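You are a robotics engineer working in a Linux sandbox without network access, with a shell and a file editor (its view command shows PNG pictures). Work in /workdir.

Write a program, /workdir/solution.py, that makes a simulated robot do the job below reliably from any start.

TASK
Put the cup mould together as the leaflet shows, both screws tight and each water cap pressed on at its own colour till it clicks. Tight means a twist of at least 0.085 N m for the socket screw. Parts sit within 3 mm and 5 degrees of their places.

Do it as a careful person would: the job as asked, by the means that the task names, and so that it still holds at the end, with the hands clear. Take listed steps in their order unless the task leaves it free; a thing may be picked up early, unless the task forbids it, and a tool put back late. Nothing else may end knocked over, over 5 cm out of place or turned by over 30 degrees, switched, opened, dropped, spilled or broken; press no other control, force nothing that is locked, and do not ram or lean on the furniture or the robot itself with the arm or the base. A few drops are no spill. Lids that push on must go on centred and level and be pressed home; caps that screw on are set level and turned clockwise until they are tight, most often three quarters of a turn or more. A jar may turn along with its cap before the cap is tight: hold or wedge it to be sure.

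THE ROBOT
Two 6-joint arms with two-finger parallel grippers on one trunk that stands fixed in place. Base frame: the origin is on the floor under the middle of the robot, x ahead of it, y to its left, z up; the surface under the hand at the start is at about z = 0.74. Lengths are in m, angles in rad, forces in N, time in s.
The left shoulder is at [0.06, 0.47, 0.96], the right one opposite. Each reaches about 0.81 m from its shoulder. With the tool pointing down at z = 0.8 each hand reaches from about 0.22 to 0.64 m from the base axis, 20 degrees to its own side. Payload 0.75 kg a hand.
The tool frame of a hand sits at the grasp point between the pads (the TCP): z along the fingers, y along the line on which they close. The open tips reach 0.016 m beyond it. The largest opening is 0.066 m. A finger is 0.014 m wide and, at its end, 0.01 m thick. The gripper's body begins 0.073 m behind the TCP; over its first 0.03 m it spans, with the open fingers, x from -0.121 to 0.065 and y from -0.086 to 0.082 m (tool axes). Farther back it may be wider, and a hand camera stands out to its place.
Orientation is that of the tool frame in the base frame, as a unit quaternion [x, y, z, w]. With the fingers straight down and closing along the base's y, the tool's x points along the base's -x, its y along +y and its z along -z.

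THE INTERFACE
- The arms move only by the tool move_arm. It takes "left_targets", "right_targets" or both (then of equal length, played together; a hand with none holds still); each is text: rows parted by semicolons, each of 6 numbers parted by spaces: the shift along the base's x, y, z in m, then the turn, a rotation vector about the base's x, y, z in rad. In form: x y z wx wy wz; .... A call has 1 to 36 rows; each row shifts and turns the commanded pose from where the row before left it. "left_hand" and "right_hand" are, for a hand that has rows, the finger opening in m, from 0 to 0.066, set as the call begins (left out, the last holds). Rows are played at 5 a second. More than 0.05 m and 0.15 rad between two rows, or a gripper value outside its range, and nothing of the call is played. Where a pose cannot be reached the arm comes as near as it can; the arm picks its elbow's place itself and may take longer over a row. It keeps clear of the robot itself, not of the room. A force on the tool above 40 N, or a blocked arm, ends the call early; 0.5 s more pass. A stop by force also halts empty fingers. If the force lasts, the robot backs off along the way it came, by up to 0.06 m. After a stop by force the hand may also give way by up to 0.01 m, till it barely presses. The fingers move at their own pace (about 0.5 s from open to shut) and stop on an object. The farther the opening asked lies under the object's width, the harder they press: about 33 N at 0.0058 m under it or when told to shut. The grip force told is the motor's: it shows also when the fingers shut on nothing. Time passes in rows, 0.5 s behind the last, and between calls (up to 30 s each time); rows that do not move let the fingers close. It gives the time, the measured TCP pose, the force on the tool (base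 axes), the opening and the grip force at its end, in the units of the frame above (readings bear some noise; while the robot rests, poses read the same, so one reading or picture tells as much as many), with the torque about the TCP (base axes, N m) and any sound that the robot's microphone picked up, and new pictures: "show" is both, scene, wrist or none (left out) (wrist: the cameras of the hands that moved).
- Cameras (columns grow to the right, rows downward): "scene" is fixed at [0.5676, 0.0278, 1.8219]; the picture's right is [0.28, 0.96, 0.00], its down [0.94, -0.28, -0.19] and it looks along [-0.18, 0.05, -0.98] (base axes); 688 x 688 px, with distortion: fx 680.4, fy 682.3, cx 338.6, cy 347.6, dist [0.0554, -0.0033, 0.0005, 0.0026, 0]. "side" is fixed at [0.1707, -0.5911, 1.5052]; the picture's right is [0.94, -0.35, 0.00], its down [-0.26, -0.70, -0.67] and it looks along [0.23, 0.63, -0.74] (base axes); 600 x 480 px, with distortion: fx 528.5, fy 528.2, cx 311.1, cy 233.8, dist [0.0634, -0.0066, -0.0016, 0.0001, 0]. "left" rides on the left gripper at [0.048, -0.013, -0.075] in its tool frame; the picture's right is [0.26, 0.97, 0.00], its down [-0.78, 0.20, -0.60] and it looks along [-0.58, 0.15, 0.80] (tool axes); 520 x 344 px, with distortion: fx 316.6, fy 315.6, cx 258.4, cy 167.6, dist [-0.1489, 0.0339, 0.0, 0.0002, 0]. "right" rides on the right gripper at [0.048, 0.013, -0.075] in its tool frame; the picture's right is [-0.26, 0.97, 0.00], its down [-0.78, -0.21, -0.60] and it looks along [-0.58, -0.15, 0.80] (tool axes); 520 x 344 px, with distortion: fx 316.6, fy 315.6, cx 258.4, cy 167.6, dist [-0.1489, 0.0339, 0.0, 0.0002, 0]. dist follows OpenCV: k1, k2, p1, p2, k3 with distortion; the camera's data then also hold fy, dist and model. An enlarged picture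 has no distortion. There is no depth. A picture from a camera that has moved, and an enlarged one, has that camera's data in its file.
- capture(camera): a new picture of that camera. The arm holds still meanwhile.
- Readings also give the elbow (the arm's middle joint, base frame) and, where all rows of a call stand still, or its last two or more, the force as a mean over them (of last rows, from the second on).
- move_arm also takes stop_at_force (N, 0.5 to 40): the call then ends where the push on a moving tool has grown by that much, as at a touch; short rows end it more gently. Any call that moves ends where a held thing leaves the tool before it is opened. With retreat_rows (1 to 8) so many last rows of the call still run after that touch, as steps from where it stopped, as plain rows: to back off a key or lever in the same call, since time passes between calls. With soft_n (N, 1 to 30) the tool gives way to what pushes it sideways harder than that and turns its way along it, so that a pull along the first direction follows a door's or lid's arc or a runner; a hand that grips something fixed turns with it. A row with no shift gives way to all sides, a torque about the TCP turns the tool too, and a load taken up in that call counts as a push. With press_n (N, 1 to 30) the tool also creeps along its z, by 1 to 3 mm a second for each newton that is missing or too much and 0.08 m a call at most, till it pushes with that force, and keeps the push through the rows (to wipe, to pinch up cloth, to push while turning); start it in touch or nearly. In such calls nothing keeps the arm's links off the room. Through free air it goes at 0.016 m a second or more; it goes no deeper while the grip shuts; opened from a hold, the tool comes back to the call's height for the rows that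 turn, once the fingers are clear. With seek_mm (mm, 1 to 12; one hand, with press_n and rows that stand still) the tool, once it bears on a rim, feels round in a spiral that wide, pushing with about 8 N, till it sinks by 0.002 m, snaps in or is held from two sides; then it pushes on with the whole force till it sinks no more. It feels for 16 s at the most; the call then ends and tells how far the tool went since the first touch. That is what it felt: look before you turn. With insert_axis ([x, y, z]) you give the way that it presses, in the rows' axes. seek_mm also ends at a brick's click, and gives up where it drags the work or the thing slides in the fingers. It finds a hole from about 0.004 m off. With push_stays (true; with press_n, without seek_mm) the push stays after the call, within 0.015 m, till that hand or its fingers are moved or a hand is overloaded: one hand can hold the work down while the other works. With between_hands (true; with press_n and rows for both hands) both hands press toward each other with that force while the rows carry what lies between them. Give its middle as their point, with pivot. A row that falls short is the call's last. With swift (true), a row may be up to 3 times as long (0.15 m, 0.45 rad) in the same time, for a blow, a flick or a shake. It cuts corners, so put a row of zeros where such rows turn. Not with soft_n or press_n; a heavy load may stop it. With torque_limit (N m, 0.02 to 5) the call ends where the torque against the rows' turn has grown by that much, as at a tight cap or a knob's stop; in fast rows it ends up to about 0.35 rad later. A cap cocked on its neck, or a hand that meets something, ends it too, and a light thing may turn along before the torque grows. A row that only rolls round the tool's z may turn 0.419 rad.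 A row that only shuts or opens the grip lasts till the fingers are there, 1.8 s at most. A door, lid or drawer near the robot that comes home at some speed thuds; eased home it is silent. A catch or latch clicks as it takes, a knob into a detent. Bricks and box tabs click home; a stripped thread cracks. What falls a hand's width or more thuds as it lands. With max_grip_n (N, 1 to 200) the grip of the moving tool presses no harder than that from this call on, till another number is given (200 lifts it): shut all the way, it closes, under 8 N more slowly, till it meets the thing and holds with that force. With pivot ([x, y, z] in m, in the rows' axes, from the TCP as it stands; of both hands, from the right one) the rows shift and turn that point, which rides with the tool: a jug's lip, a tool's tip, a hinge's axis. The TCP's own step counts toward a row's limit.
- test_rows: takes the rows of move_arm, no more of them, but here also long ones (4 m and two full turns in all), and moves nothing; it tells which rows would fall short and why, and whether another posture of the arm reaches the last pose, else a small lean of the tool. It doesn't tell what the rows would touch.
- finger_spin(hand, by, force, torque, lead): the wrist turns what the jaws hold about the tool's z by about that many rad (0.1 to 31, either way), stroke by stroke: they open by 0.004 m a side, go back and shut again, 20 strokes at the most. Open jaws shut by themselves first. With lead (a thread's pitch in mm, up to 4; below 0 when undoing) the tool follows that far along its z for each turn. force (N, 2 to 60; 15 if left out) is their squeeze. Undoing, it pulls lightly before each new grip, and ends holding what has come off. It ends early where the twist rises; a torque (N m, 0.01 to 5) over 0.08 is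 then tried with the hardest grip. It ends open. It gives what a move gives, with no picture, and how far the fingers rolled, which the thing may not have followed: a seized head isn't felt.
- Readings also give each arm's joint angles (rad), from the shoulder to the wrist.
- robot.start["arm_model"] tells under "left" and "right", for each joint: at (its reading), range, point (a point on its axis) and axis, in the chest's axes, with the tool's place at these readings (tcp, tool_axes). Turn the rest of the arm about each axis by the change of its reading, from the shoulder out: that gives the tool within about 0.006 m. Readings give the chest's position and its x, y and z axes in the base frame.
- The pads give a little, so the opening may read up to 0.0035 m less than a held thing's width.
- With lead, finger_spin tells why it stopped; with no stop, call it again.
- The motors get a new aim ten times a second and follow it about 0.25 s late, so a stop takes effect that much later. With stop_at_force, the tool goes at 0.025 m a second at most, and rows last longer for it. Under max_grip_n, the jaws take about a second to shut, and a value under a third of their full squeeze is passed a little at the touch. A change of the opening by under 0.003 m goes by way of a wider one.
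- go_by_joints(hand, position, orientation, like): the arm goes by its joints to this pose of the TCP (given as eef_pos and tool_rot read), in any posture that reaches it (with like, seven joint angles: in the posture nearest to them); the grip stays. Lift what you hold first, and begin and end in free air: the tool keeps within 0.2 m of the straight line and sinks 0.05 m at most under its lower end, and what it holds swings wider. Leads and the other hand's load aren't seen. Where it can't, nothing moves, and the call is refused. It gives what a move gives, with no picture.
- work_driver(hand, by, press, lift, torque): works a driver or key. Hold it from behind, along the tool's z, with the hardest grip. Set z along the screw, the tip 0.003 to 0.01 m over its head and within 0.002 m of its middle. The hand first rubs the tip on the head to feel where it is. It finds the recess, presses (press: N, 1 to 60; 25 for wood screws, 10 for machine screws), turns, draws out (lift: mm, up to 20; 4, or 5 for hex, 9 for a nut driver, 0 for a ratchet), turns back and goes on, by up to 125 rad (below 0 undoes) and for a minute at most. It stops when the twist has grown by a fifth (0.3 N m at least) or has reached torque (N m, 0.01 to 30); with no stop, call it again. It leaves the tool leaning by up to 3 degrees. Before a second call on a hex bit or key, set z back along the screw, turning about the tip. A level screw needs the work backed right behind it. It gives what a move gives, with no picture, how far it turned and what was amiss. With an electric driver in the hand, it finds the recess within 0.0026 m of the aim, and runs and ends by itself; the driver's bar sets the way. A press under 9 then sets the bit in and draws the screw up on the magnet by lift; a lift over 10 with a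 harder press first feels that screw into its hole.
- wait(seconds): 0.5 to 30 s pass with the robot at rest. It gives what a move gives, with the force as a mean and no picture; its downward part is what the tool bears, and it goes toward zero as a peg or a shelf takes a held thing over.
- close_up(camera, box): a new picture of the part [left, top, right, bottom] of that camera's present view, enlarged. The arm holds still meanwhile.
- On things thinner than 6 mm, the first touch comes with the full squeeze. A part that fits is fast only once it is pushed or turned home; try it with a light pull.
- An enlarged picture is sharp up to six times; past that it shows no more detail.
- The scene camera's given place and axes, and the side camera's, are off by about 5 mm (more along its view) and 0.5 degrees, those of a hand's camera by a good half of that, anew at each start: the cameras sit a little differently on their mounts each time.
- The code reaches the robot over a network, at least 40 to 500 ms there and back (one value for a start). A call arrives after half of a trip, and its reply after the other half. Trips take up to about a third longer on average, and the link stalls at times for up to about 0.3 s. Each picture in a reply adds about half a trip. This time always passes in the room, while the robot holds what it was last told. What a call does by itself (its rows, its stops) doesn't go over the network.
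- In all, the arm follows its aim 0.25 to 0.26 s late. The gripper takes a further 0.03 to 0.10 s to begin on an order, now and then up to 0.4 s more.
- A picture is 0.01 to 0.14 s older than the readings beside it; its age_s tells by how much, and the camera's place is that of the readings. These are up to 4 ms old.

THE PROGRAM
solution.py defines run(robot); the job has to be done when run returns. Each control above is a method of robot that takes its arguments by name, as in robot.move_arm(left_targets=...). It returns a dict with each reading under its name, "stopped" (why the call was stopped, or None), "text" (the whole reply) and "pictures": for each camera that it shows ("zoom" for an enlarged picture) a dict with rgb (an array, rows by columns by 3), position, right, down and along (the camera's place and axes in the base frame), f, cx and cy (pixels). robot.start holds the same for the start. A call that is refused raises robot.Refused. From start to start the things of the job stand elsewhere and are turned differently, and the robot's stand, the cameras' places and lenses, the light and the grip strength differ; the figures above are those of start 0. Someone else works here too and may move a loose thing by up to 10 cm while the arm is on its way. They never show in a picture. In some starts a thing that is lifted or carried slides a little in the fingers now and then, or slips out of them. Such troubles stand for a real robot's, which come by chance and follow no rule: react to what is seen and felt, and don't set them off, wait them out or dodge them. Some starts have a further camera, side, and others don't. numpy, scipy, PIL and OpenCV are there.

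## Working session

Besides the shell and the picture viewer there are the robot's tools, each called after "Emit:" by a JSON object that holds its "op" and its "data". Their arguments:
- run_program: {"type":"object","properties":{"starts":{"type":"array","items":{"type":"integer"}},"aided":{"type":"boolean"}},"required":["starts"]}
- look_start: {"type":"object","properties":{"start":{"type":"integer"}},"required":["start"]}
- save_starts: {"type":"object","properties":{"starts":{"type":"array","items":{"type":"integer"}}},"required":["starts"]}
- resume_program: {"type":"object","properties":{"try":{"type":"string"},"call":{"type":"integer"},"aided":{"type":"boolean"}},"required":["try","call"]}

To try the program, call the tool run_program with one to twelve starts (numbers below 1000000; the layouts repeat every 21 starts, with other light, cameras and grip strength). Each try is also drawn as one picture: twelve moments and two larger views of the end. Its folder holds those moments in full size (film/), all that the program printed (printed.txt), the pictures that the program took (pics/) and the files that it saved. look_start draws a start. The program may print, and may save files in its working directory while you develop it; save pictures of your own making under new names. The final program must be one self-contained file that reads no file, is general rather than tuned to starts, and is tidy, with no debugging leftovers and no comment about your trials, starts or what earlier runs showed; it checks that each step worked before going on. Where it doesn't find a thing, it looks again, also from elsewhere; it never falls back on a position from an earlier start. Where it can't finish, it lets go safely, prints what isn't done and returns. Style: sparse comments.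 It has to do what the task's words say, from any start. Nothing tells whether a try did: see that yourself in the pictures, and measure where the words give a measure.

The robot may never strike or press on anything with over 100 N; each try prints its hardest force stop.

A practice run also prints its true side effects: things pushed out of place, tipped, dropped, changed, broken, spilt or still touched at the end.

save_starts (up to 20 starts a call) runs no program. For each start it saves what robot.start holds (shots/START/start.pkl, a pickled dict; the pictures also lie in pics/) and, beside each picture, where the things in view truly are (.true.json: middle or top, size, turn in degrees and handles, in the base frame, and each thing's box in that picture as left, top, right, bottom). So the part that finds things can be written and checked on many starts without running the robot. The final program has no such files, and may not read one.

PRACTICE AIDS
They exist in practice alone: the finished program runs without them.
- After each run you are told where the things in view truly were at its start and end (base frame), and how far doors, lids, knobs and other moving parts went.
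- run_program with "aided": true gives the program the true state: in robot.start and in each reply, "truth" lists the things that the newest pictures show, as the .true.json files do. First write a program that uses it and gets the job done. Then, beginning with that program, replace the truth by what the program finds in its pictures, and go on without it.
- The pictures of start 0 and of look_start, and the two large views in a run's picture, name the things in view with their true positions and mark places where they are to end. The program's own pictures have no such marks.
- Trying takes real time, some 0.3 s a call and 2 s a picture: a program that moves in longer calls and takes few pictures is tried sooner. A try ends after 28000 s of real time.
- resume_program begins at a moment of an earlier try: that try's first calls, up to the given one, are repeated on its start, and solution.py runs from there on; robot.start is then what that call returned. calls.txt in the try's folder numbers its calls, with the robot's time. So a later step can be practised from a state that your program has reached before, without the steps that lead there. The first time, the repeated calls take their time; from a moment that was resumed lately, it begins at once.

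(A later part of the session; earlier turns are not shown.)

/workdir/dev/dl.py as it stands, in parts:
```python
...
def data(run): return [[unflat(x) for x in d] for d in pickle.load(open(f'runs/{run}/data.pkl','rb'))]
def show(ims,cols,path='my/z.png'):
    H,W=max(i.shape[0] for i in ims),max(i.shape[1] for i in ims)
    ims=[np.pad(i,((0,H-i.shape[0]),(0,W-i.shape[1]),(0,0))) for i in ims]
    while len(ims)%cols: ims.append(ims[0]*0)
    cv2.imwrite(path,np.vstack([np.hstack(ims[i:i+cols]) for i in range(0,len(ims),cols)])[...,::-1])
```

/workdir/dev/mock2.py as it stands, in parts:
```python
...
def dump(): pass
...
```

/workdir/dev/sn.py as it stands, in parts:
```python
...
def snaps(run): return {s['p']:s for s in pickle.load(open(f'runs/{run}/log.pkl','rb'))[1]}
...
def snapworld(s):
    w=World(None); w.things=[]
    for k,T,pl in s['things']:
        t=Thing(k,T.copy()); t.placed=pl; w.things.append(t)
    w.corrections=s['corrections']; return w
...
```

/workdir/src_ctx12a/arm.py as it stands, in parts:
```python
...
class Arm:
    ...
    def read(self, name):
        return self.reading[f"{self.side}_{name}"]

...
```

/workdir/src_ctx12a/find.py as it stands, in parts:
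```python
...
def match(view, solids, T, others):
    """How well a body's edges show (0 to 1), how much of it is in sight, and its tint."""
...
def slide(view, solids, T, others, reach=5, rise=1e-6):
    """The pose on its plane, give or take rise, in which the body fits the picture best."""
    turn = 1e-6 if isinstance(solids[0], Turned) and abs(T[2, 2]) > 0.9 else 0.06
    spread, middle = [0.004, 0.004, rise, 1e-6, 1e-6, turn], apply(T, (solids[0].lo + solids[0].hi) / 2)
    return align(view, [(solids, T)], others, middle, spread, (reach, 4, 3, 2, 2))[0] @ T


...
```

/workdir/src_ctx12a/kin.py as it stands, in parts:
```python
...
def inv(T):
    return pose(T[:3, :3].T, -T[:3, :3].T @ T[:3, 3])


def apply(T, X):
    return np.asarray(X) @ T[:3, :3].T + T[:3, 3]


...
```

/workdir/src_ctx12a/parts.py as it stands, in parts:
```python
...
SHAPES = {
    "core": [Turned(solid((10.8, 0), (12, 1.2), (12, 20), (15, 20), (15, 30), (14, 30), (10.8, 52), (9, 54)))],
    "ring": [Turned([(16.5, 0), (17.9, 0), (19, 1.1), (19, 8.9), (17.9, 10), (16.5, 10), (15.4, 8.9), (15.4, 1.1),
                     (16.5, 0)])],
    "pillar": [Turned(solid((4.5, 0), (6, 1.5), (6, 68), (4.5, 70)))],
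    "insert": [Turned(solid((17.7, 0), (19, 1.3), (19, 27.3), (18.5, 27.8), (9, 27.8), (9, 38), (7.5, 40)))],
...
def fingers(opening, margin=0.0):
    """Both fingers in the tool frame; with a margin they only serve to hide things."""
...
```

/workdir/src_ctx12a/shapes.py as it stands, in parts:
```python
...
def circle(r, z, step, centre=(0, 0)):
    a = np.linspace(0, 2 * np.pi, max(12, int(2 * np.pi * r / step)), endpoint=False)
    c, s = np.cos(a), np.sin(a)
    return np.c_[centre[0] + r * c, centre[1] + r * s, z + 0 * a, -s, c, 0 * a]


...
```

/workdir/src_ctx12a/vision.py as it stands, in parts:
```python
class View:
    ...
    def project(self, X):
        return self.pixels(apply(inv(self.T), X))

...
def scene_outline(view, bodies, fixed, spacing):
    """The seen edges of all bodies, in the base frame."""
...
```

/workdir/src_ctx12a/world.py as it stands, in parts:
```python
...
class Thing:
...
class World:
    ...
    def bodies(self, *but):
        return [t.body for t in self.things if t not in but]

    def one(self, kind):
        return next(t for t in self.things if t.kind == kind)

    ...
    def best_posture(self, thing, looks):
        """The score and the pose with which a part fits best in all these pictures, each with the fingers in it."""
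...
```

```bash
cd /workdir && cat src/find.py src/vision.py
```

```text
AREA = np.array([(0.2, -0.66), (0.84, 0.68)])
X, Y = np.eye(3)[:2]


def plan_view(view, height, step):
    """Where a grid of points at this height over the table lies in the picture, and the grid's x and y."""
    x, y = (np.arange(a, b, step) for a, b in AREA.T)
    return view.project(np.stack([*np.meshgrid(x, y), np.full((len(y), len(x)), TABLE + height)], -1)), x, y


def best_places(maps, x, y, points, channels, count):
    """Slides and turns a flat pattern over the maps; channels(yaw) tells which map each of its points reads."""
    step = x[1] - x[0]
    pad = int(np.abs(points[:, :2]).max() * 1.5 / step)
    maps = np.pad(maps, ((0, 0), (pad, pad), (pad, pad)))
    best, yaw = np.zeros((2, len(y), len(x)), np.float32)
    for a in np.radians(np.arange(-90, 90, 3)):
        score = np.zeros_like(best)
        for (i, j, _), k in zip(np.round(points @ rz(a).T / step).astype(int) + pad, channels(a)):
            score += maps[k, j:j + len(y), i:i + len(x)]
        yaw[score > best] = a
        best = np.maximum(best, score)
    out = []
    for _ in range(count):
        j, i = np.unravel_index(best.argmax(), best.shape)
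        out.append(pose(rz(yaw[j, i]), (x[i], y[j], TABLE)))
        cv2.circle(best, (int(i), int(j)), int(0.025 / step), 0, -1)
    return out


def flat_search(view, solid, count):
    """Likely poses, but for half a turn, of a flat-topped body on the table."""
    uv, x, y = plan_view(view, solid.hi[2], 0.002)
    E = np.vstack(solid.curves(UP, 0.006))
    E = E[E[:, 2] > solid.hi[2] - 1e-6]
    maps = ridge_maps(view.sample(uv), 2) * view.within(uv)
    return best_places(maps, x, y, E[:, :3], lambda a: direction_bins(E[:, 3:] @ rz(a + np.pi / 2).T), count)


def table_colour(view, hiding=()):
    points = grid((X, 0.2, 0.01), (Y, 0.6, 0.01)) + (0.47, 0, TABLE)
    uv = view.project(points)
    seen = view.within(uv) & ~hidden(points, view.T[:3, 3], hiding)
    return np.median(view.sample(uv[None], view.rgb)[0, seen] if seen.any() else view.rgb.reshape(-1, 3), 0) + 1.0


def tint(view, uv):
    """How much warmer (red over blue) and redder (red over green) than the table the picture is there."""
    r, g, b = np.moveaxis((view.sample(uv, view.rgb) + 1.0) / view.white, -1, 0)
    return (r - b) / (r + b), (r - g) / (r + g)


def find_handle(view):
    handle = SHAPES["key"][0]
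    uv, x, y = plan_view(view, handle.hi[2] - 0.004, 0.002)
    warm, red = tint(view, uv)
    orange = (warm > 0.3) & (warm > 1.3 * red) & (red > 0.1) & view.within(uv)
    inside = grid((X, 0.037, 0.004), (Y, 0.005, 0.005))
    around = np.vstack([grid((X, 0.037, 0.004)) + s * 0.018 * Y for s in (1, -1)])
    maps = np.array([orange, -0.5 * orange], np.float32)
    return best_places(maps, x, y, np.vstack([inside, around]), lambda a: [0] * len(inside) + [1] * len(around), 1)[0]


def find_leaflet(view, base):
    """The sheet stands behind the mould, and is brighter than what lies around it."""
    sheet = SHAPES["leaflet"][0]
    E = np.vstack(sheet.curves(UP, 0.02))
    inward = np.cross(np.cross(*sheet.lines[:2, 1] - sheet.lines[:2, 0]), E[:, 3:])
    inward /= np.linalg.norm(inward, axis=1)[:, None]
    grey = np.log(view.rgb.mean(2, dtype=np.float32) + 10)
    shifts = grid((base[:3, 0], 0.16, 0.004), (base[:3, 1], 0.12, 0.004))
    best = (-np.inf, None)
    for a in np.radians(np.arange(-30, 31, 2)):
        T = base @ pose(rz(a), 0.27 * Y)
        inner, outer = (view.project((apply(T, E[:, :3] + k * inward) + shifts[:, None]).astype(np.float32))
                        for k in (0.003, -0.015))
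        score = (np.minimum(view.sample(inner, grey) - view.sample(outer, grey), 0.4) * view.within(outer)).sum(1)
        best = max(best, (score.max(), pose(p=shifts[score.argmax()]) @ T), key=lambda b: b[0])
    return best[1]


def clearest(views, point):
    """The view in which the point lies farthest from the border."""
    def room(view):
        uv = view.project(point)
        return min(*uv, *((view.w, view.h) - uv))
    return max(views, key=room)


def pixel_size(view, point):
    return np.linalg.norm(view.T[:3, 3] - point) / view.f[0]


def match(view, solids, T, others):
    """How well a body's edges show (0 to 1), how much of it is in sight, and its tint."""
    spacing = min(4.0, 0.003 / pixel_size(view, T[:3, 3]))
    E = outline(view, solids, T, others, spacing)
    if len(E) < 8:
        return 0.0, 0.0, (0.0, 0.0)
    sight = len(E) / len(outline(view, solids, T, (), spacing, -1e4))
    colour = [float(c.mean()) for c in tint(view, pixels_and_normals(view, E, T)[0][None])]
    return float(shift_scores(view, E, T, np.zeros((1, 3)), 2)[0]), sight, colour


def cell_search(view, solids, T, half):
    """The best place for the body within half of T on its plane, and its score."""
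    size = pixel_size(view, T[:3, 3])
    E = outline(view, solids, T, (), max(4.0, np.linalg.norm(solids[0].hi - solids[0].lo) / size / 12), -1e4)
    shifts = grid((X, half + size, 3 * size), (Y, half + size, 3 * size))
    scores = shift_scores(view, E, T, shifts, 4)
    return scores.max(), pose(p=shifts[scores.argmax()]) @ T


def slide(view, solids, T, others, reach=5, rise=1e-6):
    """The pose on its plane, give or take rise, in which the body fits the picture best."""
    turn = 1e-6 if isinstance(solids[0], Turned) and abs(T[2, 2]) > 0.9 else 0.06
    spread, middle = [0.004, 0.004, rise, 1e-6, 1e-6, turn], apply(T, (solids[0].lo + solids[0].hi) / 2)
    return align(view, [(solids, T)], others, middle, spread, (reach, 4, 3, 2, 2))[0] @ T


def pinpoint(view, bodies, others, pivot, doubt):
    """Like align, for a covariance as the prior. It searches first, and takes no depth from how large things show."""
    size, E = pixel_size(view, pivot), scene_outline(view, bodies, others, 5)
    if len(E) < 8:
        return np.eye(4), 0.0, doubt
    H = null_space([np.r_[pivot - view.T[:3, 3], 0, 0, 0]]).T
    prior = H @ doubt @ H.T + 1e-12 * np.eye(5)
    shifts = grid(*[(a, 2.5 * np.sqrt(a @ doubt[:3, :3] @ a), 2 * size) for a in view.T[:3, :2].T])
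    costs = (shifts @ np.linalg.inv(doubt[:3, :3] + np.eye(3) * (2 * size) ** 2) * shifts).sum(1)
    start = np.r_[shifts[(shift_scores(view, E, np.eye(4), shifts, 4) - 0.004 * costs).argmax()], 0, 0, 0]
    D, share, C = align(view, bodies, others, pivot, H.T @ np.linalg.cholesky(prior), (6, 4, 3, 2, 2), start)
    gain = doubt @ H.T @ np.linalg.inv(prior)
    left = doubt - gain @ (prior - H @ C @ H.T) @ gain.T + np.diag([size] * 3 + [10 * size] * 3) ** 2
    return motion(gain @ H @ small_motion(D, pivot), pivot), share, left


def bearings(view, solids, T, others, P):
    """For each of the shifts P, how well a thin thing shows at best, and at which turn about the line of sight."""
    foot, tilts, step = T[:3, 3], np.linspace(-0.18, 0.18, 13), 0.0003
    ray = (foot - view.T[:3, 3]) / np.linalg.norm(foot - view.T[:3, 3])
    axes = null_space([ray])
    cells, index = np.unique((P @ axes / step).round() @ (1, 1j), return_inverse=True)
    E, shifts = scene_outline(view, [(solids, T)], others, 6), step * np.c_[cells.real, cells.imag] @ axes.T
    scores = np.array([shift_scores(view, E, motion(np.r_[0, 0, 0, a * ray], foot), shifts, 4) - a * a for a in tilts])
    return scores.max(0)[index], tilts[scores.argmax(0)][index], ray * (1, 1, 0)


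def cross_bearing(looks, solids, T):
    """The pose near T in which a thin thing shows best in all the pictures, and how well it does.

    Each picture comes with the bodies that may hide it."""
    P, found = grid((X, 0.008, 0.0004), (Y, 0.008, 0.0004), (UP, 0.00101, 0.0005)), []
    for rise in np.arange(-3, 4) * 0.0025:
        scores, tilts, rays = map(np.array, zip(*(bearings(view, solids, pose(p=rise * UP) @ T, others, P) for view, others in looks)))
        total = scores.mean(0) - np.minimum(10 * np.hypot(*P[:, :2].T), 0.04) - np.minimum(15 * np.abs(P[:, 2] + rise), 0.05)
        k = total.argmax()
        found.append((total[k], np.r_[P[k] + rise * UP, np.linalg.solve(rays.T @ rays + 0.02 * np.eye(3), rays.T @ tilts[:, k])]))
    score, x = max(found, key=first)
    return motion(x, T[:3, 3]) @ T, score


def track(looks, solids, T):
    """The exact pose of a thin thing from pictures of it."""
    for view, others in looks:
        view.discount(view.project(scene_outline(view, others, [], 2)[:, :3]), 4)
    found, score = cross_bearing(looks, THREADED if solids is SHAPES["screw"] else solids, T)
    T, doubt = found if score > 0.35 else T, np.diag([0.0008] * 3 + [0.025, 0.025, 0.015]) ** 2
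    for view, others in looks:
        D, share, left = pinpoint(view, [(solids, T)], others, T[:3, 3], doubt)
        log("   load", round(score, 2), round(share, 2), (small_motion(D, T[:3, 3]) * 1e3).round(2))  #D
        if share > 0.3:
            T, doubt = D @ T, left + np.diag([1e-4, 1e-4, 5e-4, 0.008, 0.008, 0]) ** 2
    return T, score


def socket_heading(view, screw, others):
    """The heading of a flat side of the screw's socket, but for sixths of a turn, and how well it shows."""
    D = pinpoint(view, [(SHAPES["screw"], screw)], others, screw[:3, 3], np.diag([0.0007] * 3 + [1e-6] * 3) ** 2)[0]
    poses = [pose(rz(yaw), apply(D, screw[:3, 3])) for yaw in np.radians(np.arange(0, 60, 3))]
    outlines, shifts = [outline(view, SOCKET, T, others, 1.5) for T in poses], grid((X, 2e-4, 1e-4), (Y, 2e-4, 1e-4))
    if min(map(len, outlines)) < 20:
        raise Trouble("the screw's socket is hidden")
    T = poses[np.argmax([shift_scores(view, E, T, shifts, 1).max() for E, T in zip(outlines, poses)])]
    D, share, _ = align(view, [(SOCKET, T)], others, T[:3, 3], [3e-4] * 3 + [1e-6, 1e-6, 0.1], (4, 3, 2, 2), spacing=1.5)
    return yaw_of(D @ T), share


def distances(view, bodies):
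    """How many pixels each pixel lies from the bodies."""
    free = np.ones((view.h, view.w), np.uint8)
    for solids, T in bodies:
        for s in solids:
            P = apply(inv(view.T) @ T, s.skin)
            uv = view.pixels(P[(P[:, 2] > 0.01) & (np.hypot(P[:, 0], P[:, 1]) < 1.4 * P[:, 2])])
            if len(uv) > 2:
                cv2.fillConvexPoly(free, cv2.convexHull(uv.round().astype(np.int32)), 0)
    return cv2.distanceTransform(free, cv2.DIST_L2, 3)


def on_table(view, uv):
    """Whether the picture has the table's tint at these places."""
    return np.abs(tint(view, uv)).max(0) < 0.06


def novelty(view, thing, others):
    """Near 1 where edges that no other thing explains fill the thing's outline, with bare table around."""
    own, free, edges = distances(view, [thing.body]), distances(view, others) > 4, view.edges()
    ring = free & (own > 4) & (own < 4 + 0.006 / pixel_size(view, thing.middle))
    inside, around = (free & (own < 3) & (edges > 0.5)).sum(), (ring & (edges > 0.62)).sum()
    foreign = ~on_table(view, np.argwhere(ring)[None, :30000, ::-1]) if ring.any() else np.zeros(1)
    return inside / (inside + 5 * around + foreign.sum() + 0.3 * (free & (own > 0) & (own < 1.5)).sum() + 10)
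class View:
    """A picture with its lens; T is the camera's pose in the base frame."""

    def __init__(self, picture):
        self.rgb = picture["rgb"]
        self.h, self.w = self.rgb.shape[:2]
        self.light = cv2.GaussianBlur(self.rgb.astype(np.float32) ** 2 / 256, (0, 0), 0.6)
        self.f = np.array([picture["f"], picture.get("fy", picture["f"])])
        self.c = np.array([picture["cx"], picture["cy"]])
        self.dist = picture.get("dist", np.zeros(5))
        axes = np.c_[picture["right"], picture["down"], picture["along"]]
        self.T = pose(Rotation.from_matrix(axes).as_matrix(), picture["position"])
        self.cache = {}
        self.white = np.ones(3)

    @property
    def img(self):
        return np.sqrt(np.sqrt(self.light) + 0.5) * 64

    def columns_and_rows(self, x, y, z):
        """Where points given in the camera's own frame show."""
        z = np.maximum(z, 1e-4)
        x, y = x / z, y / z
        k1, k2, p1, p2, fx, fy, cx, cy = map(float, (*self.dist[:4], *self.f, *self.c))
        if k1:
            r2 = np.minimum(x * x + y * y, 2.0)
            scale = 1 + r2 * (k1 + k2 * r2) + 2 * p1 * y + 2 * p2 * x
            x, y = x * scale + p2 * r2, y * scale + p1 * r2
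        return x * fx + cx, y * fy + cy

    def pixels(self, X):
        return np.stack(self.columns_and_rows(X[..., 0], X[..., 1], X[..., 2]), -1)

    def project(self, X):
        return self.pixels(apply(inv(self.T), X))

    def within(self, uv, margin=3):
        return ((uv > margin) & (uv < (self.w - 1 - margin, self.h - 1 - margin))).all(-1)

    def sample(self, uv, img=None):
        uv = uv.astype(np.float32)
        return cv2.remap(self.img if img is None else img, uv[..., 0], uv[..., 1], cv2.INTER_LINEAR,
                         borderMode=cv2.BORDER_REPLICATE)

    def ridges(self, slack):
        """Per edge direction, how clear an edge lies within about slack pixels, from 0 to 255."""
        if slack not in self.cache:
            self.cache[slack] = (255 * ridge_maps(self.img, slack) + 0.5).astype(np.uint8)
        return self.cache[slack]

    def edges(self):
        return self.ridges(2).max(0) / np.float32(255)

    def discount(self, uv, slack):
        """Takes the edges at these pixels, which belong to other things, as saying nothing."""
        known = np.zeros((self.h, self.w), np.uint8)
        known[tuple(uv.round().astype(int).T[::-1])] = 1
        self.cache[slack] = np.minimum(self.ridges(slack), 255 - 178 * cv2.dilate(known, np.ones((2 * slack + 1,) * 2)))


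def ridge_maps(img, slack):
    gx, gy = cv2.Sobel(img, -1, 1, 0) / 8, cv2.Sobel(img, -1, 0, 1) / 8
    xx, xy, yy = (gx * gx).sum(2), (gx * gy).sum(2), (gy * gy).sum(2)
    disc = cv2.getStructuringElement(cv2.MORPH_ELLIPSE, (2 * (slack // 2) + 1,) * 2)
    maps = []
    for a in np.arange(8) * np.pi / 8:
        c, s = np.float32(np.cos(a)), np.float32(np.sin(a))
        across = np.maximum(xx * c * c + 2 * xy * c * s + yy * s * s, 0)
        g = np.maximum(np.sqrt(across) - 2 * np.sqrt(np.maximum(xx + yy - across, 0)) - 0.7, 0)
        maps.append(cv2.GaussianBlur(cv2.dilate(g / (g + 4), disc), (0, 0), 0.3 + 0.4 * slack))
    return np.array(maps)


def direction_bins(n):
    return np.round(np.arctan2(n[..., 1], n[..., 0]) * 8 / np.pi).astype(int) % 8


def hidden(X, eye, bodies):
    """Which of the points X the bodies, (solids, pose) pairs, hide from the eye."""
    out = np.zeros(len(X), bool)
    D = eye - X
    for solids, T in bodies:
        back = inv(T)
        for s in solids:
            C = apply(T, (s.lo + s.hi) / 2) - X
            t = np.clip((C * D).sum(1) / (D * D).sum(1), 0, 1)
            near = ~out & (((C - t[:, None] * D) ** 2).sum(1) < ((s.hi - s.lo) ** 2).sum() / 4)
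            if near.any():
                out[near] = s.hides(apply(back, X[near]), apply(back, eye))
    return out


def outline(view, solids, T, others=(), spacing=4.0, margin=3):
    """Points and directions, in the body's own frame, of the edges that the camera sees."""
    eye = view.T[:3, 3]
    own = apply(inv(T), eye)
    E = np.vstack([c for s in solids
                   for c in s.curves(own, spacing * np.linalg.norm(own - (s.lo + s.hi) / 2) / view.f[0])])
    X = apply(T, E[:, :3])
    seen = view.within(view.project(X), margin) & (apply(inv(view.T), X)[:, 2] > 0.01)
    seen[seen] = ~hidden(X[seen], eye, [(solids, T), *others])
    return E[seen]


def pixels_and_normals(view, E, T):
    C = inv(view.T) @ T
    uv = view.pixels(apply(C, E[:, :3]))
    d = view.pixels(apply(C, E[:, :3] + 1e-4 * E[:, 3:])) - uv
    d /= np.linalg.norm(d, axis=1)[:, None] + 1e-12
    return uv, np.c_[-d[:, 1], d[:, 0]]


def nearest_edges(view, uv, n, reach):
    """Signed distance to the likeliest edge from each point, and how clear that edge is (0 to 1)."""
    s = np.arange(-2 * reach - 2, 2 * reach + 3) / 2
    line = uv[:, None] + s[None, :, None] * n[:, None]
    t = 1.5 * np.c_[n[:, 1], -n[:, 0]][:, None]
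    left, middle, right = (view.sample(line + k * t, view.light) for k in (-1, 0, 1))
    mean = (left + middle + right) / 3
    across = np.linalg.norm(mean[:, 2:] - mean[:, :-2], axis=2)
    g = np.maximum(across - np.linalg.norm(right - left, axis=2)[:, 1:-1] / 3, 0)
    s, peak = s[2:-2], g[:, 1:-1]
    contrast = peak * 16 / (mean[:, 2:-2].mean(2) + 1) ** 0.75
    clear = contrast / (contrast + 8)
    merit = np.where((peak >= g[:, :-2]) & (peak > g[:, 2:]) & (contrast > 2), clear, 0)
    merit = merit * np.exp(-(s / (0.8 * reach)) ** 2)
    i, k = np.arange(len(uv)), merit.argmax(1)
    a, b, c = g[i, k], g[i, k + 1], g[i, k + 2]
    fine = np.clip(0.5 * (a - c) / np.minimum(a - 2 * b + c, -1e-6), -0.5, 0.5)
    return s[k] + fine / 2, np.where(merit[i, k] > 0, clear[i, k], 0)


def shift_scores(view, E, T, shifts, slack):
    """How well the outline lies on edges for each of the shifts (base axes)."""
    if not len(E):
        return np.zeros(len(shifts))
    bins = direction_bins(pixels_and_normals(view, E, T)[1])
    X, maps, scores = apply(inv(view.T) @ T, E[:, :3]).T.astype(np.float32), view.ridges(slack), []
    for part in np.array_split((shifts @ view.T[:3, :3]).astype(np.float32), 1 + len(shifts) * len(E) // 30000):
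        u, v = view.columns_and_rows(*(X[k] + part[:, k, None] for k in range(3)))
        inside = (u > 0) & (u < view.w - 1) & (v > 0) & (v < view.h - 1)
        index = (bins * view.h + (v + 0.5).astype(np.int32)) * view.w + (u + 0.5).astype(np.int32)
        scores.append((maps.take(index, mode="clip") * inside).sum(1))
    return np.concatenate(scores) / (255 * len(E))


def grid(*axes):
    """All combinations of offsets; each axis is (direction, half range, step)."""
    values = [np.arange(-int(half / step), int(half / step) + 1) * step for _, half, step in axes]
    return np.stack(np.meshgrid(*values), -1).reshape(-1, len(axes)) @ np.array([a[0] for a in axes])


def motion(x, pivot):
    R = rot(x[3:])
    return pose(R, pivot + x[:3] - R @ pivot)


def small_motion(D, point):
    return np.r_[apply(D, point) - point, rotvec(D[:3, :3])]


def scene_outline(view, bodies, fixed, spacing):
    """The seen edges of all bodies, in the base frame."""
    out = [np.zeros((0, 6))]
    for i, (solids, T) in enumerate(bodies):
        E = outline(view, solids, T, [*bodies[:i], *bodies[i + 1:], *fixed], spacing)
        out.append(np.c_[apply(T, E[:, :3]), E[:, 3:] @ T[:3, :3].T])
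    return np.vstack(out)


def align(view, bodies, fixed, pivot, spread, reaches=(6, 4, 3, 2, 2), start=np.zeros(6), spacing=3.0):
    """Moves the bodies as one till their edges lie on the picture's.

    spread is the prior: six deviations (shift, turn about the pivot), or a matrix whose columns are
    the likely errors. Gives the motion, the share of edges found, and the motion's covariance."""
    B = np.diag(spread) if np.ndim(spread) == 1 else spread
    u = np.linalg.lstsq(B, start, rcond=None)[0]
    share, H, E = 0.0, np.eye(B.shape[1]), None
    for k, reach in enumerate(reaches):
        D = motion(B @ u, pivot)
        if E is None or k == len(reaches) - 2:
            E = scene_outline(view, [(s, D @ T) for s, T in bodies], fixed, spacing)
            E = np.c_[apply(inv(D), E[:, :3]), E[:, 3:] @ D[:3, :3]]
        if len(E) < 8:
            break
        uv, n = pixels_and_normals(view, E, D)
        d, w = nearest_edges(view, uv, n, reach)
        X, eps = apply(D, E[:, :3]), 1e-5
        slope = np.stack([((view.project(X + e * eps) - uv) * n).sum(1) / eps for e in np.eye(3)], 1)
        J = np.c_[slope, np.cross(X - apply(D, pivot), slope)] @ B
        step = np.zeros_like(u)
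        for _ in range(5):
            weight = w / (1 + ((d - J @ step) / (0.1 + reach / 4)) ** 2)
            H = (J.T * weight) @ J + np.eye(len(u))
            step = np.linalg.solve(H, J.T @ (weight * d) - u)
        u = u + step
        share = np.mean((w > 0.25) & (np.abs(d - J @ step) < 0.9))
    return motion(B @ u, pivot), share, B @ np.linalg.inv(H) @ B.T
```

```bash
cd /workdir && cat src/shapes.py dev/sn.py dev/dl.py dev/x1.py; cat dev/x_drop.py
```

```text
MM = 0.001
TABLE = 0.74


def circle(r, z, step, centre=(0, 0)):
    a = np.linspace(0, 2 * np.pi, max(12, int(2 * np.pi * r / step)), endpoint=False)
    c, s = np.cos(a), np.sin(a)
    return np.c_[centre[0] + r * c, centre[1] + r * s, z + 0 * a, -s, c, 0 * a]


def segment(a, b, step):
    a, b = np.asarray(a, float), np.asarray(b, float)
    length = np.linalg.norm(b - a)
    n = max(1, int(length / step))
    t = (np.arange(n) + 0.5)[:, None] / n
    return np.c_[a + t * (b - a), np.tile((b - a) / length, (n, 1))]


class Turned:
    """A body of revolution: its profile as (radius, height) in mm, and circles drawn on it."""

    def __init__(self, profile, marks=(), at=(0, 0, 0)):
        self.profile = np.array(profile, float) * MM
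        self.marks = np.array(marks, float).reshape(-1, 2) * MM
        self.at = np.array(at, float) * MM
        r, z = self.profile[:, 0].max(), self.profile[:, 1]
        self.lo, self.hi = self.at + [-r, -r, z.min()], self.at + [r, r, z.max()]
        a, b = self.profile[:-1], self.profile[1:]
        rims = np.vstack([np.linspace(p, q, 1 + int(abs(q[1] - p[1]) / 0.004), endpoint=False) for p, q in zip(a, b)])
        self.skin = np.vstack([circle(r, z, 0.006)[:, :3] for r, z in rims]) + self.at
        d = (b - a) / np.linalg.norm(b - a, axis=1)[:, None]
        inward = 0.12 * MM * np.c_[-d[:, 1], d[:, 0]]
        self.walls = a + inward + 0.12 * MM * d, b + inward - 0.12 * MM * d

    def curves(self, eye, step):
        eye = eye - self.at
        rims = np.vstack([self.profile[:-1], self.marks])
        out = [circle(r, z, step) for r, z in rims if r > 0]
        rho, phi = np.hypot(eye[0], eye[1]), np.arctan2(eye[1], eye[0])
        for (r0, z0), (r1, z1) in zip(self.profile[:-1], self.profile[1:]):
            if z1 - z0 < 2.5 * MM:
                continue
            c = (r0 + (r1 - r0) * (eye[2] - z0) / (z1 - z0)) / (rho + 1e-9)
            for a in (phi + np.arccos(c), phi - np.arccos(c)) if abs(c) < 1 else ():
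                u = np.array([np.cos(a), np.sin(a), 0])
                out.append(segment(r0 * u + z0 * UP, r1 * u + z1 * UP, step))
        return [c + np.r_[self.at, 0, 0, 0] for c in out]

    def rests(self):
        """The poses in which it can come to rest on the plane z = 0, other than on its foot; each is about its middle."""
        r, z = self.profile.T
        weights = np.diff(z) * (r[1:] ** 2 + r[:-1] ** 2)
        centre = np.array([0, weights @ (z[1:] + z[:-1]) / 2 / weights.sum()])
        hull, out = ConvexHull(np.r_[self.profile, self.profile * (-1, 1)]), []
        for ends, (nx, nz, offset) in zip(hull.points[hull.simplices], hull.equations):
            if nx > -1e-6 and nz > -0.9 and ((ends - centre) @ (nz, -nx)).prod() < 0:
                R = ry(np.arctan2(nx, -nz))
                out.append(pose(R, (-R[0, 2] * centre[1], 0, -offset)))
        return out

    def gap(self, P):
        """About how far the points lie outside it, hollows and undercuts counted as filled."""
        P = P - self.at
        r, z = np.hypot(P[:, 0], P[:, 1]), P[:, 2]
        steps = self.profile[self.profile[:, 0] > 0]
        return np.maximum(np.maximum(r - steps[:, :1], z - steps[:, 1:]).min(0), steps[0, 1] - z)

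    def hides(self, P, eye):
        P, D = P - self.at, eye - P
        a, b = self.walls
        dz = np.where(np.abs(D[:, 2:]) < 1e-9, 1e-9, D[:, 2:])
        t0, t1 = (a[:, 1] - P[:, 2:]) / dz, (b[:, 1] - a[:, 1]) / dz
        x0, y0 = P[:, :1] + t0 * D[:, :1], P[:, 1:2] + t0 * D[:, 1:2]
        x1, y1, dr = t1 * D[:, :1], t1 * D[:, 1:2], b[:, 0] - a[:, 0]
        A = x1 * x1 + y1 * y1 - dr * dr + 1e-18
        B = x0 * x1 + y0 * y1 - a[:, 0] * dr
        disc = B * B - A * (x0 * x0 + y0 * y0 - a[:, 0] ** 2)
        hit = np.zeros(len(P), bool)
        for sign in (1, -1):
            s = (-B + sign * np.sqrt(np.abs(disc))) / A
            t = t0 + s * t1
            hit |= ((disc > 0) & (s >= 0) & (s <= 1) & (t > 0) & (t < 1)).any(1)
        return hit


class Hull:
    """A convex body given by its corners in mm, with the edges that show and upright holes (x, y, diameter)."""

    def __init__(self, corners, lines=(), holes=(), marks=(), rounded=False):
        corners = np.array(corners, float) * MM
        self.planes = np.unique(ConvexHull(corners).equations.round(9), axis=0)
        self.lo, self.hi = corners.min(0), corners.max(0)
        self.skin = np.vstack([segment(a, b, 0.006)[:, :3] for a, b in combinations(corners[:8], 2)])
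        self.lines = np.array(lines, float).reshape(-1, 2, 3) * MM
        self.holes = np.array(holes, float).reshape(-1, 3) * MM
        self.marks = np.array(marks, float).reshape(-1, 3) * MM
        self.rounded = rounded

    def curves(self, eye, step):
        lines = self.lines
        if self.rounded:
            faces = np.abs(lines.mean(1) @ self.planes[:, :3].T + self.planes[:, 3]) < 1e-7
            front = self.planes @ np.r_[eye, 1] > 0
            lines = lines[(faces & front).any(1) & (faces & ~front).any(1)]
        out = [segment(a, b, step) for a, b in lines]
        return out + [circle(d / 2, self.hi[2], step, (x, y)) for x, y, d in np.vstack([self.holes, self.marks])]

    def gap(self, P):
        return (self.planes[:, :3] @ P.T + self.planes[:, 3:]).max(0)

    def hides(self, P, eye):
        D = eye - P
        depth, rate = P @ self.planes[:, :3].T + self.planes[:, 3] + 0.15 * MM, D @ self.planes[:, :3].T
        t = -depth / np.where(np.abs(rate) < 1e-12, 1e-12, rate)
        t0 = np.maximum(np.where(rate < 0, t, 0).max(1), 0)
        t1 = np.minimum(np.where(rate >= 0, t, 1).min(1), 1)
        hit = t0 < t1
        A, B = (P + t0[:, None] * D)[:, :2], (P + t1[:, None] * D)[:, :2]
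        for x, y, d in self.holes:
            hit &= np.maximum(np.hypot(*(A - (x, y)).T), np.hypot(*(B - (x, y)).T)) > d / 2 + 0.15 * MM
        return hit


def frame(length, width, z, at=(0, 0)):
    return [(at[0] + sx * length / 2, at[1] + sy * width / 2, z) for sx, sy in ((1, 1), (-1, 1), (-1, -1), (1, -1))]


def sides(corners):
    return [(corners[i - 1], corners[i]) for i in range(4)]


def slab(length, width, z0, z1, holes=(), marks=(), at=(0, 0), foot=True):
    top, bottom = frame(length, width, z1, at), frame(length, width, z0, at)
    return Hull(top + bottom, sides(top) + (sides(bottom) + list(zip(top, bottom)) if foot else []), holes, marks)


def bevelled(length, width, z0, z1, bevel, marks=()):
    """A slab with rounded edges, which show only where they bound it."""
    rims = [frame(length - 2 * b, width - 2 * b, z)
            for b, z in ((bevel, z0), (0, z0 + bevel), (0, z1 - bevel), (bevel, z1))]
    return Hull(sum(rims, []), sum(map(sides, rims), []), (), marks, rounded=True)


def smooth(corners):
    edges = {tuple(sorted(e)) for face in ConvexHull(corners).simplices for e in combinations(face, 2)}
    return Hull(corners, np.array(corners)[sorted(edges)], rounded=True)


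def pebble(size, z, r):
    """A box with all its edges rounded; z is the height of its middle."""
    ways = [np.array(d) / np.linalg.norm(d) for d in product((1, 0), repeat=3) if any(d)]
    return smooth([(np.array(size) / 2 - r + r * d) * s + z * UP for d in ways for s in product((1, -1), repeat=3)])


def hexagon(width, z, points=6):
    """Points round a hexagon that has a flat side toward x."""
    a = np.linspace(0, 2 * np.pi, points + 1)
    r = width / 2 / np.cos(a % (np.pi / 3) - np.pi / 6)
    return np.c_[-r * np.sin(a), r * np.cos(a), z + 0 * a]


def socket(width, floor, top, mouth):
    """The edges in a countersunk hexagon socket."""
    foot, rim = hexagon(width, floor), hexagon(width, top - mouth / 2, 24)
    rim[:, 2] += np.hypot(*rim[:, :2].T)
    lines = [*zip(rim, rim[1:]), *zip(foot, foot[1:]), *zip(foot[1:], rim[4::4])]
    return Hull(frame(20, 20, top) + frame(20, 20, top - 0.4), lines, [(0, 0, mouth)])


def pair(x, y, d):
    return [(x, y, d), (-x, -y, d)]


def solid(*profile):
    return [(0, profile[0][1]), *profile, (0, profile[-1][1])]
exec(open('dev/dl.py').read())
def picfiles(run): return sorted((f for f in glob.glob(f'runs/{run}/pics/*.png') if '/000_' not in f),key=lambda f:int(f.split('/')[-1].split('_')[0]))
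def pic(run,p):
    f=picfiles(run)[p-1]; j=json.load(open(f[:-3]+'json')) if os.path.exists(f[:-3]+'json') else None
    return cv2.imread(f)[...,::-1].copy(),j
import os
def snaps(run): return {s['p']:s for s in pickle.load(open(f'runs/{run}/log.pkl','rb'))[1]}
def snapview(run,p,S=None):
    s=(S or snaps(run))[p]; rgb,j=pic(run,p)
    v=View(dict(j,rgb=rgb)); v.T=s['tool']@s['mount']; v.q=s['q']; return v,s
def snapworld(s):
    w=World(None); w.things=[]
    for k,T,pl in s['things']:
        t=Thing(k,T.copy()); t.placed=pl; w.things.append(t)
    w.corrections=s['corrections']; return w
def sceneview(run,p,corr,white=None):
    rgb,j=pic(run,p); v=View(dict(j,rgb=rgb)); v.T=corr@v.T; v.white=table_colour(v) if white is None else white; return v
def snaparm(s):
    a=Arm.__new__(Arm); a.side=s['side']; a.errors=s['errors'].copy(); a.cov=s['cov'].copy(); a.mount=s['mount']; a.load=None
    a.reading={a.side+'_joint angles':np.insert(s['q']*JOINT_SIGN[a.side],2,0),a.side+'_gripper_width':s['width']}; return a
def handview(run,p,S,w):
    v,s=snapview(run,p,S); a=snaparm(s); a.locate(v,w.bodies(w.one('leaflet')),doubt=0.001); v.white=table_colour(v,[a.own_fingers(),*w.bodies()]); return v,a
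exec(open('dev/geo.py').read())
def unflat(x):
    if isinstance(x,dict) and 'jpg' in x: x=dict(x,rgb=cv2.imdecode(x['jpg'],1))
    if isinstance(x,dict) and 'rgb' in x:
        T=x['T']; v=View(dict(rgb=x['rgb'],f=x['f'][0],fy=x['f'][1],cx=x['c'][0],cy=x['c'][1],dist=x['dist'],right=T[:3,0],down=T[:3,1],along=T[:3,2],position=T[:3,3])); return v
    return x
def data(run): return [[unflat(x) for x in d] for d in pickle.load(open(f'runs/{run}/data.pkl','rb'))]
def show(ims,cols,path='my/z.png'):
    H,W=max(i.shape[0] for i in ims),max(i.shape[1] for i in ims)
    ims=[np.pad(i,((0,H-i.shape[0]),(0,W-i.shape[1]),(0,0))) for i in ims]
    while len(ims)%cols: ims.append(ims[0]*0)
    cv2.imwrite(path,np.vstack([np.hstack(ims[i:i+cols]) for i in range(0,len(ims),cols)])[...,::-1])
exec(open('dev/sn.py').read())
def log(*a): print(*a) if 'postures' in a[0] else 0
for run in sys.argv[2:]:
    D=[d for d in data(run) if d[0]=='examine']; S=snaps(run)
    for k in range(0,len(D)-2,3):
        g=D[k:k+3]; kind=g[0][2]
        if sys.argv[1]!='all' and kind not in sys.argv[1] or len({d[2] for d in g})>1: continue
        w=snapworld(S[g[0][1]-1]); w.upset.add(kind); t=min((t for t in w.things if t.kind==kind),key=lambda t:np.abs(t.T-g[0][3]).max())
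        looks=[]
        for d in g: d[7].white=d[6]; looks.append((d[7],(fingers(d[5],1.0),d[4])))
        t0=time.time(); s,T=w.best_posture(t,looks); print(run,g[2][1],kind,'was',t.middle,'->',round(s,2),Thing(kind,T).middle,'tilt',np.degrees(np.arccos(T[2,2])).round(),round(time.time()-t0),flush=True)


IDS = {0: [np.float64(0.5676), np.float64(0.0278), np.float64(1.8219)], 1: [np.float64(0.5506), np.float64(0.1097), np.float64(1.7809)], 2: [np.float64(0.0373), np.float64(-0.1479), np.float64(1.7948)], 3: [np.float64(0.7737), np.float64(-0.4568), np.float64(1.6075)], 4: [np.float64(0.0651), np.float64(-0.0329), np.float64(2.1362)], 5: [np.float64(0.0011), np.float64(0.0978), np.float64(2.1664)], 6: [np.float64(0.7487), np.float64(-0.0826), np.float64(1.7522)], 7: [np.float64(-0.205), np.float64(0.1316), np.float64(2.1255)], 8: [np.float64(0.3426), np.float64(0.0292), np.float64(1.791)], 9: [np.float64(0.7017), np.float64(0.0123), np.float64(2.1526)], 10: [np.float64(0.2757), np.float64(0.124), np.float64(1.7927)], 11: [np.float64(0.4645), np.float64(0.2686), np.float64(1.8202)], 12: [np.float64(0.0921), np.float64(-0.7109), np.float64(1.4083)], 13: [np.float64(0.3222), np.float64(0.2844), np.float64(1.8522)], 14: [np.float64(0.0939), np.float64(0.0793), np.float64(1.7722)], 15: [np.float64(0.0293), np.float64(0.0844), np.float64(1.7797)], 16: [np.float64(0.1698), np.float64(0.1697), np.float64(1.8335)], 17: [np.float64(0.0727), np.float64(-0.0189), np.float64(1.7979)], 18: [np.float64(0.3312), np.float64(-0.1533), np.float64(1.7292)], 19: [np.float64(0.6035), np.float64(-0.1176), np.float64(1.8496)]}
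EXPERIMENTS = {0: ["screw", "core", "insert", "bush", "pillar", "blue cap", "screw"], 2: ["insert", "screw", "pillar", "blue cap", "core", "bush"],
               3: ["core", "pillar", "bush", "screw", "insert", "red cap"], 10: ["pillar", "bush", "screw", "core", "red cap", "insert"],
               14: ["bush", "blue cap", "insert", "screw", "pillar", "core"]}


def drop(job, kind):
    planner, world = job.planner, job.world
    thing = min((t for t in planner.waiting(kind) if not t.fallen), key=lambda t: planner.take_cost(t, world.bodies(t)))
    plan = planner.direct(thing, planner.goals(kind)[0], world.bodies(thing))[0]
    if plan.cost > 40:
        plan = planner.aside(thing).plan
    arm, was = plan.arm, Thing(kind, thing.T)
    job.wanted, job.was = thing, was
    job.take(thing, plan)
    tool = raised(was.T, 0.045 if kind == "pillar" else 0.035) @ inv(arm.grip)
    sign = 1 if np.random.default_rng(CALLS[0]).random() < 0.5 else -1
    tilted = [motion(np.r_[0, 0, 0, s * 0.4 * tool[:3, 0]], apply(tool, PINCH)) @ tool for s in (sign, -sign)]
    tool = next((T for T in tilted if arm.reaches(T) and job.clearance(arm, [T]) > 0.004), tool)
    arm.line(tool, 0.015)
    thing.T, arm.load = arm.held(), None
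    arm.set_fingers(0.066)
    arm.retreat = (0.02, 0)
    log("NOTE dropped", kind, was.T[:3, 3])


def stand_up(job, kind):
    planner, world = job.planner, job.world
    for attempt in range(4):
        try:
            job.recover()
            if kind in world.missing():
                raise Trouble("not found")
            while fallen := [t for t in planner.waiting(kind) if t.fallen]:
                thing, goal = fallen[0], planner.goals(kind)[0]
                plan, cost = planner.direct(thing, goal, world.bodies(thing))
                log("direct", round(plan.cost, 1), round(cost, 1))
                move = None
                if cost > 2 * DETOUR and thing not in planner.laid:
                    planner.laid.append(thing)
                    move = planner.lay_anew(thing)
                    log("turn round", move and round(move.plan.cost, 1))
                move = move or planner.detour(thing, goal)
                if not move:
                    log("NOTE no way", kind)
                    return
                job.carry_out(move)
                tell_truth(kind)
            log("NOTE stands", kind, attempt)
            return
        except Trouble as trouble:
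            log("TROUBLE", trouble)
            tell_truth(kind)
            if str(trouble) == "not found":
                break
    job.free_hands()
    job.wanted = None
    COUNT[kind] = sum(t.kind == kind for t in world.things)


def run(robot):
    LOGFILE.append(open("log.txt", "w"))
    robot = Counted(robot)
    start = min(IDS, key=lambda i: np.linalg.norm(np.subtract(IDS[i], robot.start["pictures"]["scene"]["position"])))
    try:
        job = Job(robot)
        WORLD.append(job.world)
        if start in EXPERIMENTS:
            job.prepare()
            for kind in EXPERIMENTS[start]:
                if time.time() - CALLS[2] < 3300:
                    try:
                        drop(job, kind)
                    except (Trouble, ValueError, AttributeError) as trouble:
                        log("TROUBLE", trouble)
                    stand_up(job, kind)
                    dump()
        else:
            job.work()
    except Exception:
        traceback.print_exc(file=LOGFILE[0])
        NOTES.append(traceback.format_exc()[-300:])
    import resource; log("NOTE end", resource.getrusage(resource.RUSAGE_SELF).ru_maxrss // 1024)
    dump()
    LOGFILE[0].close()
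    print("\n".join(NOTES[-10:]))
```

```bash
cd /workdir && export OMP_NUM_THREADS=1 OPENBLAS_NUM_THREADS=1; cat > dev/q2.py <<'E'
exec(open('dev/sn.py').read())
run=sys.argv[1]
D=[d for d in data(run) if d[0]=='examine']
print([(d[1],d[2],d[3][:3,3].round(3).tolist()) for d in D][:30])
ps=list(map(int,sys.argv[2:]))
show([d[7].rgb for d in D if d[1] in ps],3)
E
python3 dev/q2.py 024_start20 175 177 179 201 203 205 207 209 211; tail -5 runs/024_start20/printed.txt | cut -c1-300
```

```text
[(38, 'core', [0.591, -0.116, 0.755]), (40, 'core', [0.591, -0.116, 0.755]), (42, 'core', [0.591, -0.116, 0.755]), (169, 'screw', [0.44, -0.152, 0.74]), (171, 'screw', [0.44, -0.152, 0.74]), (173, 'screw', [0.44, -0.152, 0.74]), (175, 'screw', [0.448, 0.028, 0.752]), (177, 'screw', [0.448, 0.028, 0.752]), (179, 'screw', [0.448, 0.028, 0.752]), (189, 'screw', [0.381, 0.028, 0.824]), (191, 'screw', [0.381, 0.028, 0.824]), (193, 'screw', [0.381, 0.028, 0.824]), (195, 'screw', [0.44, -0.152, 0.74]), (197, 'screw', [0.44, -0.152, 0.74]), (199, 'screw', [0.44, -0.152, 0.74]), (201, 'screw', [0.448, 0.028, 0.752]), (203, 'screw', [0.448, 0.028, 0.752]), (205, 'screw', [0.448, 0.028, 0.752]), (207, 'screw', [0.441, 0.035, 0.752]), (209, 'screw', [0.441, 0.035, 0.752]), (211, 'screw', [0.441, 0.035, 0.752]), (215, 'screw', [0.458, 0.039, 0.755]), (217, 'screw', [0.458, 0.039, 0.755]), (219, 'screw', [0.458, 0.039, 0.755]), (224, 'screw', [0.437, -0.112, 0.755]), (226, 'screw', [0.437, -0.112, 0.755]), (228, 'screw', [0.437, -0.112, 0.755]), (233, 'screw', [0.416, -0.086, 0.827]), (235, 'screw', [0.416, -0.086, 0.827]), (237, 'screw', [0.416, -0.086, 0.827])]
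[1336 p586 4722s 4597r 1628c] NOTE examined screw False 0.27 [0.4469 0.0349 0.7605] [-0.13 -0.92 -0.37]
[1345 p592 4755s 4637r 1640c] NOTE examined screw False 0.28 [0.4483 0.029  0.7588] [-0.35 -0.8  -0.49]
[1388 p612 4958s 4869r 1734c] TROUBLE the screw is not in sight
[1388 p612 4958s 4869r 1734c] NOTE gave up: the screw is not in sight
[1392 p612 4979s 4881r 1735c] NOTE end
```

View /workdir/my/z.png

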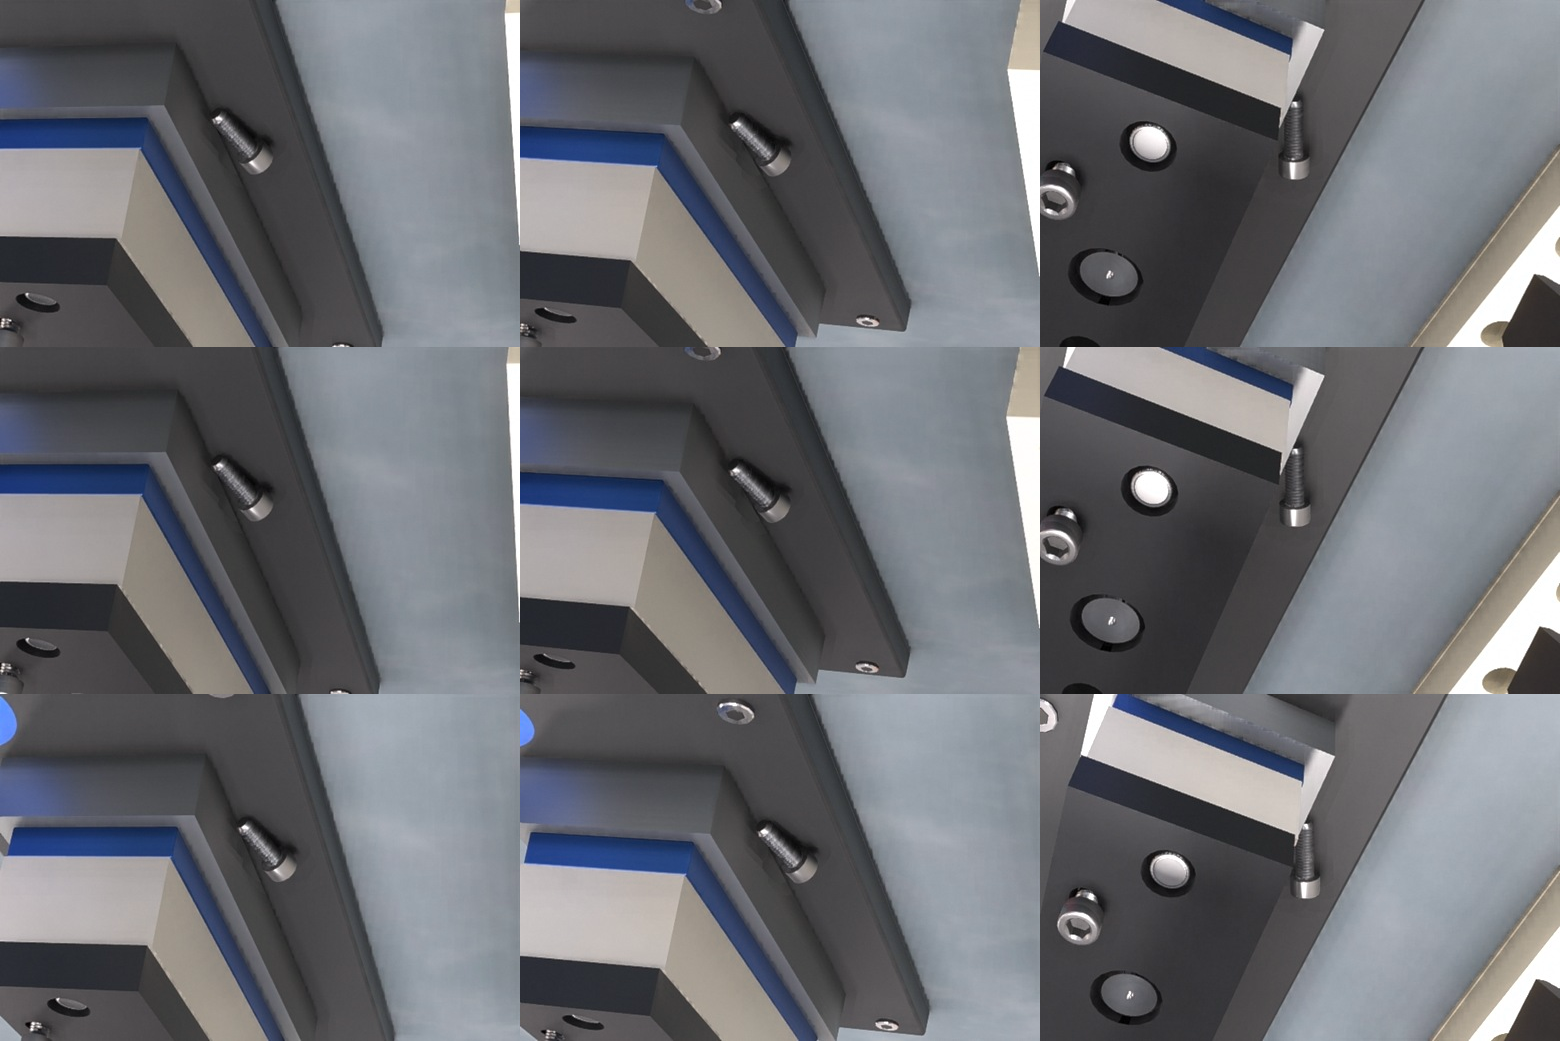

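```bash
cd /workdir && export OMP_NUM_THREADS=1 OPENBLAS_NUM_THREADS=1; cat > dev/q3.py <<'E'
exec(open('dev/sn.py').read())
def log(*a): print(*a) if 'postures' in a[0] else 0
run=sys.argv[1]
D=[d for d in data(run) if d[0]=='examine']; S=snaps(run); ims=[]
for p in map(int,sys.argv[2:]):
    k=[d[1] for d in D].index(p); g=D[k:k+3]; kind=g[0][2]
    w=snapworld(S[g[0][1]-1]); w.upset.add(kind); t=min((t for t in w.things if t.kind==kind),key=lambda t:np.abs(t.T-g[0][3]).max())
    looks=[]
    for d in g: d[7].white=d[6]; looks.append((d[7],(fingers(d[5],1.0),d[4])))
    t0=time.time(); s,T=w.best_posture(t,looks); print(run,p,kind,'was',t.middle,'->',round(s,2),Thing(kind,T).middle,T[:3,2],round(time.time()-t0),flush=True)
    print('in mould',apply(inv(w.one('base').T),Thing(kind,T).middle)*1e3, (inv(w.one('base').T)@T)[:3,2], w.one('base').T[:3,3])
    for v,h in looks:
        print([ (np.round(match(v,SHAPES[kind],U,[*w.bodies(t),h])[0],2)) for U in (T,slide(v,SHAPES[kind],T,[*w.bodies(t),h],4))])
        im=cv2.resize(v.rgb,None,fx=3,fy=3,interpolation=cv2.INTER_CUBIC)
        for u in v.project(scene_outline(v,[(SHAPES[kind],T),w.one('base').body],[*w.bodies(t,w.one('base')),h],2)[:,:3]): cv2.circle(im,tuple((u*3+1).round().astype(int)),1,(255,0,0),-1)
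        c=(v.project(Thing(kind,T).middle)*3).astype(int); ims.append(im[max(c[1]-200,0):c[1]+200,max(c[0]-250,0):c[0]+250])
    pickle.dump(T,open('my/T20.pkl','wb'))
show(ims,3)
E
python3 dev/q3.py 024_start20 201 175
```

```text
   postures [(0.38, 0.4, -0.9, 0.2), (0.38, 0.4, -0.9, 0.2), (0.38, 0.4, -0.9, 0.2), (0.38, 0.4, -0.9, 0.1), (0.37, 0.4, -0.9, 0.1)]
024_start20 201 screw was [0.448 0.028 0.764] -> 0.38 [0.4422 0.036  0.7548] [ 0.3749 -0.9107  0.1736] 12
in mould [-48.1642  40.9154  14.8252] [0.9109 0.3744 0.1736] [ 0.4013 -0.0121  0.74  ]
[np.float64(0.53), np.float64(0.53)]
[np.float64(0.44), np.float64(0.49)]
[np.float64(0.57), np.float64(0.58)]
   postures [(0.38, 0.4, -0.9, 0.2), (0.38, 0.5, -0.9, 0.1), (0.37, 0.4, -0.9, 0.1), (0.36, 0.3, -0.9, 0.1), (0.35, 0.3, -0.9, 0.1)]
024_start20 175 screw was [0.448 0.028 0.764] -> 0.38 [0.4419 0.0362 0.755 ] [ 0.3618 -0.9167  0.1696] 12
in mould [-48.3307  40.5743  15.0071] [0.9169 0.3614 0.1696] [ 0.4013 -0.0121  0.74  ]
[np.float64(0.52), np.float64(0.53)]
[np.float64(0.47), np.float64(0.5)]
[np.float64(0.56), np.float64(0.56)]
```

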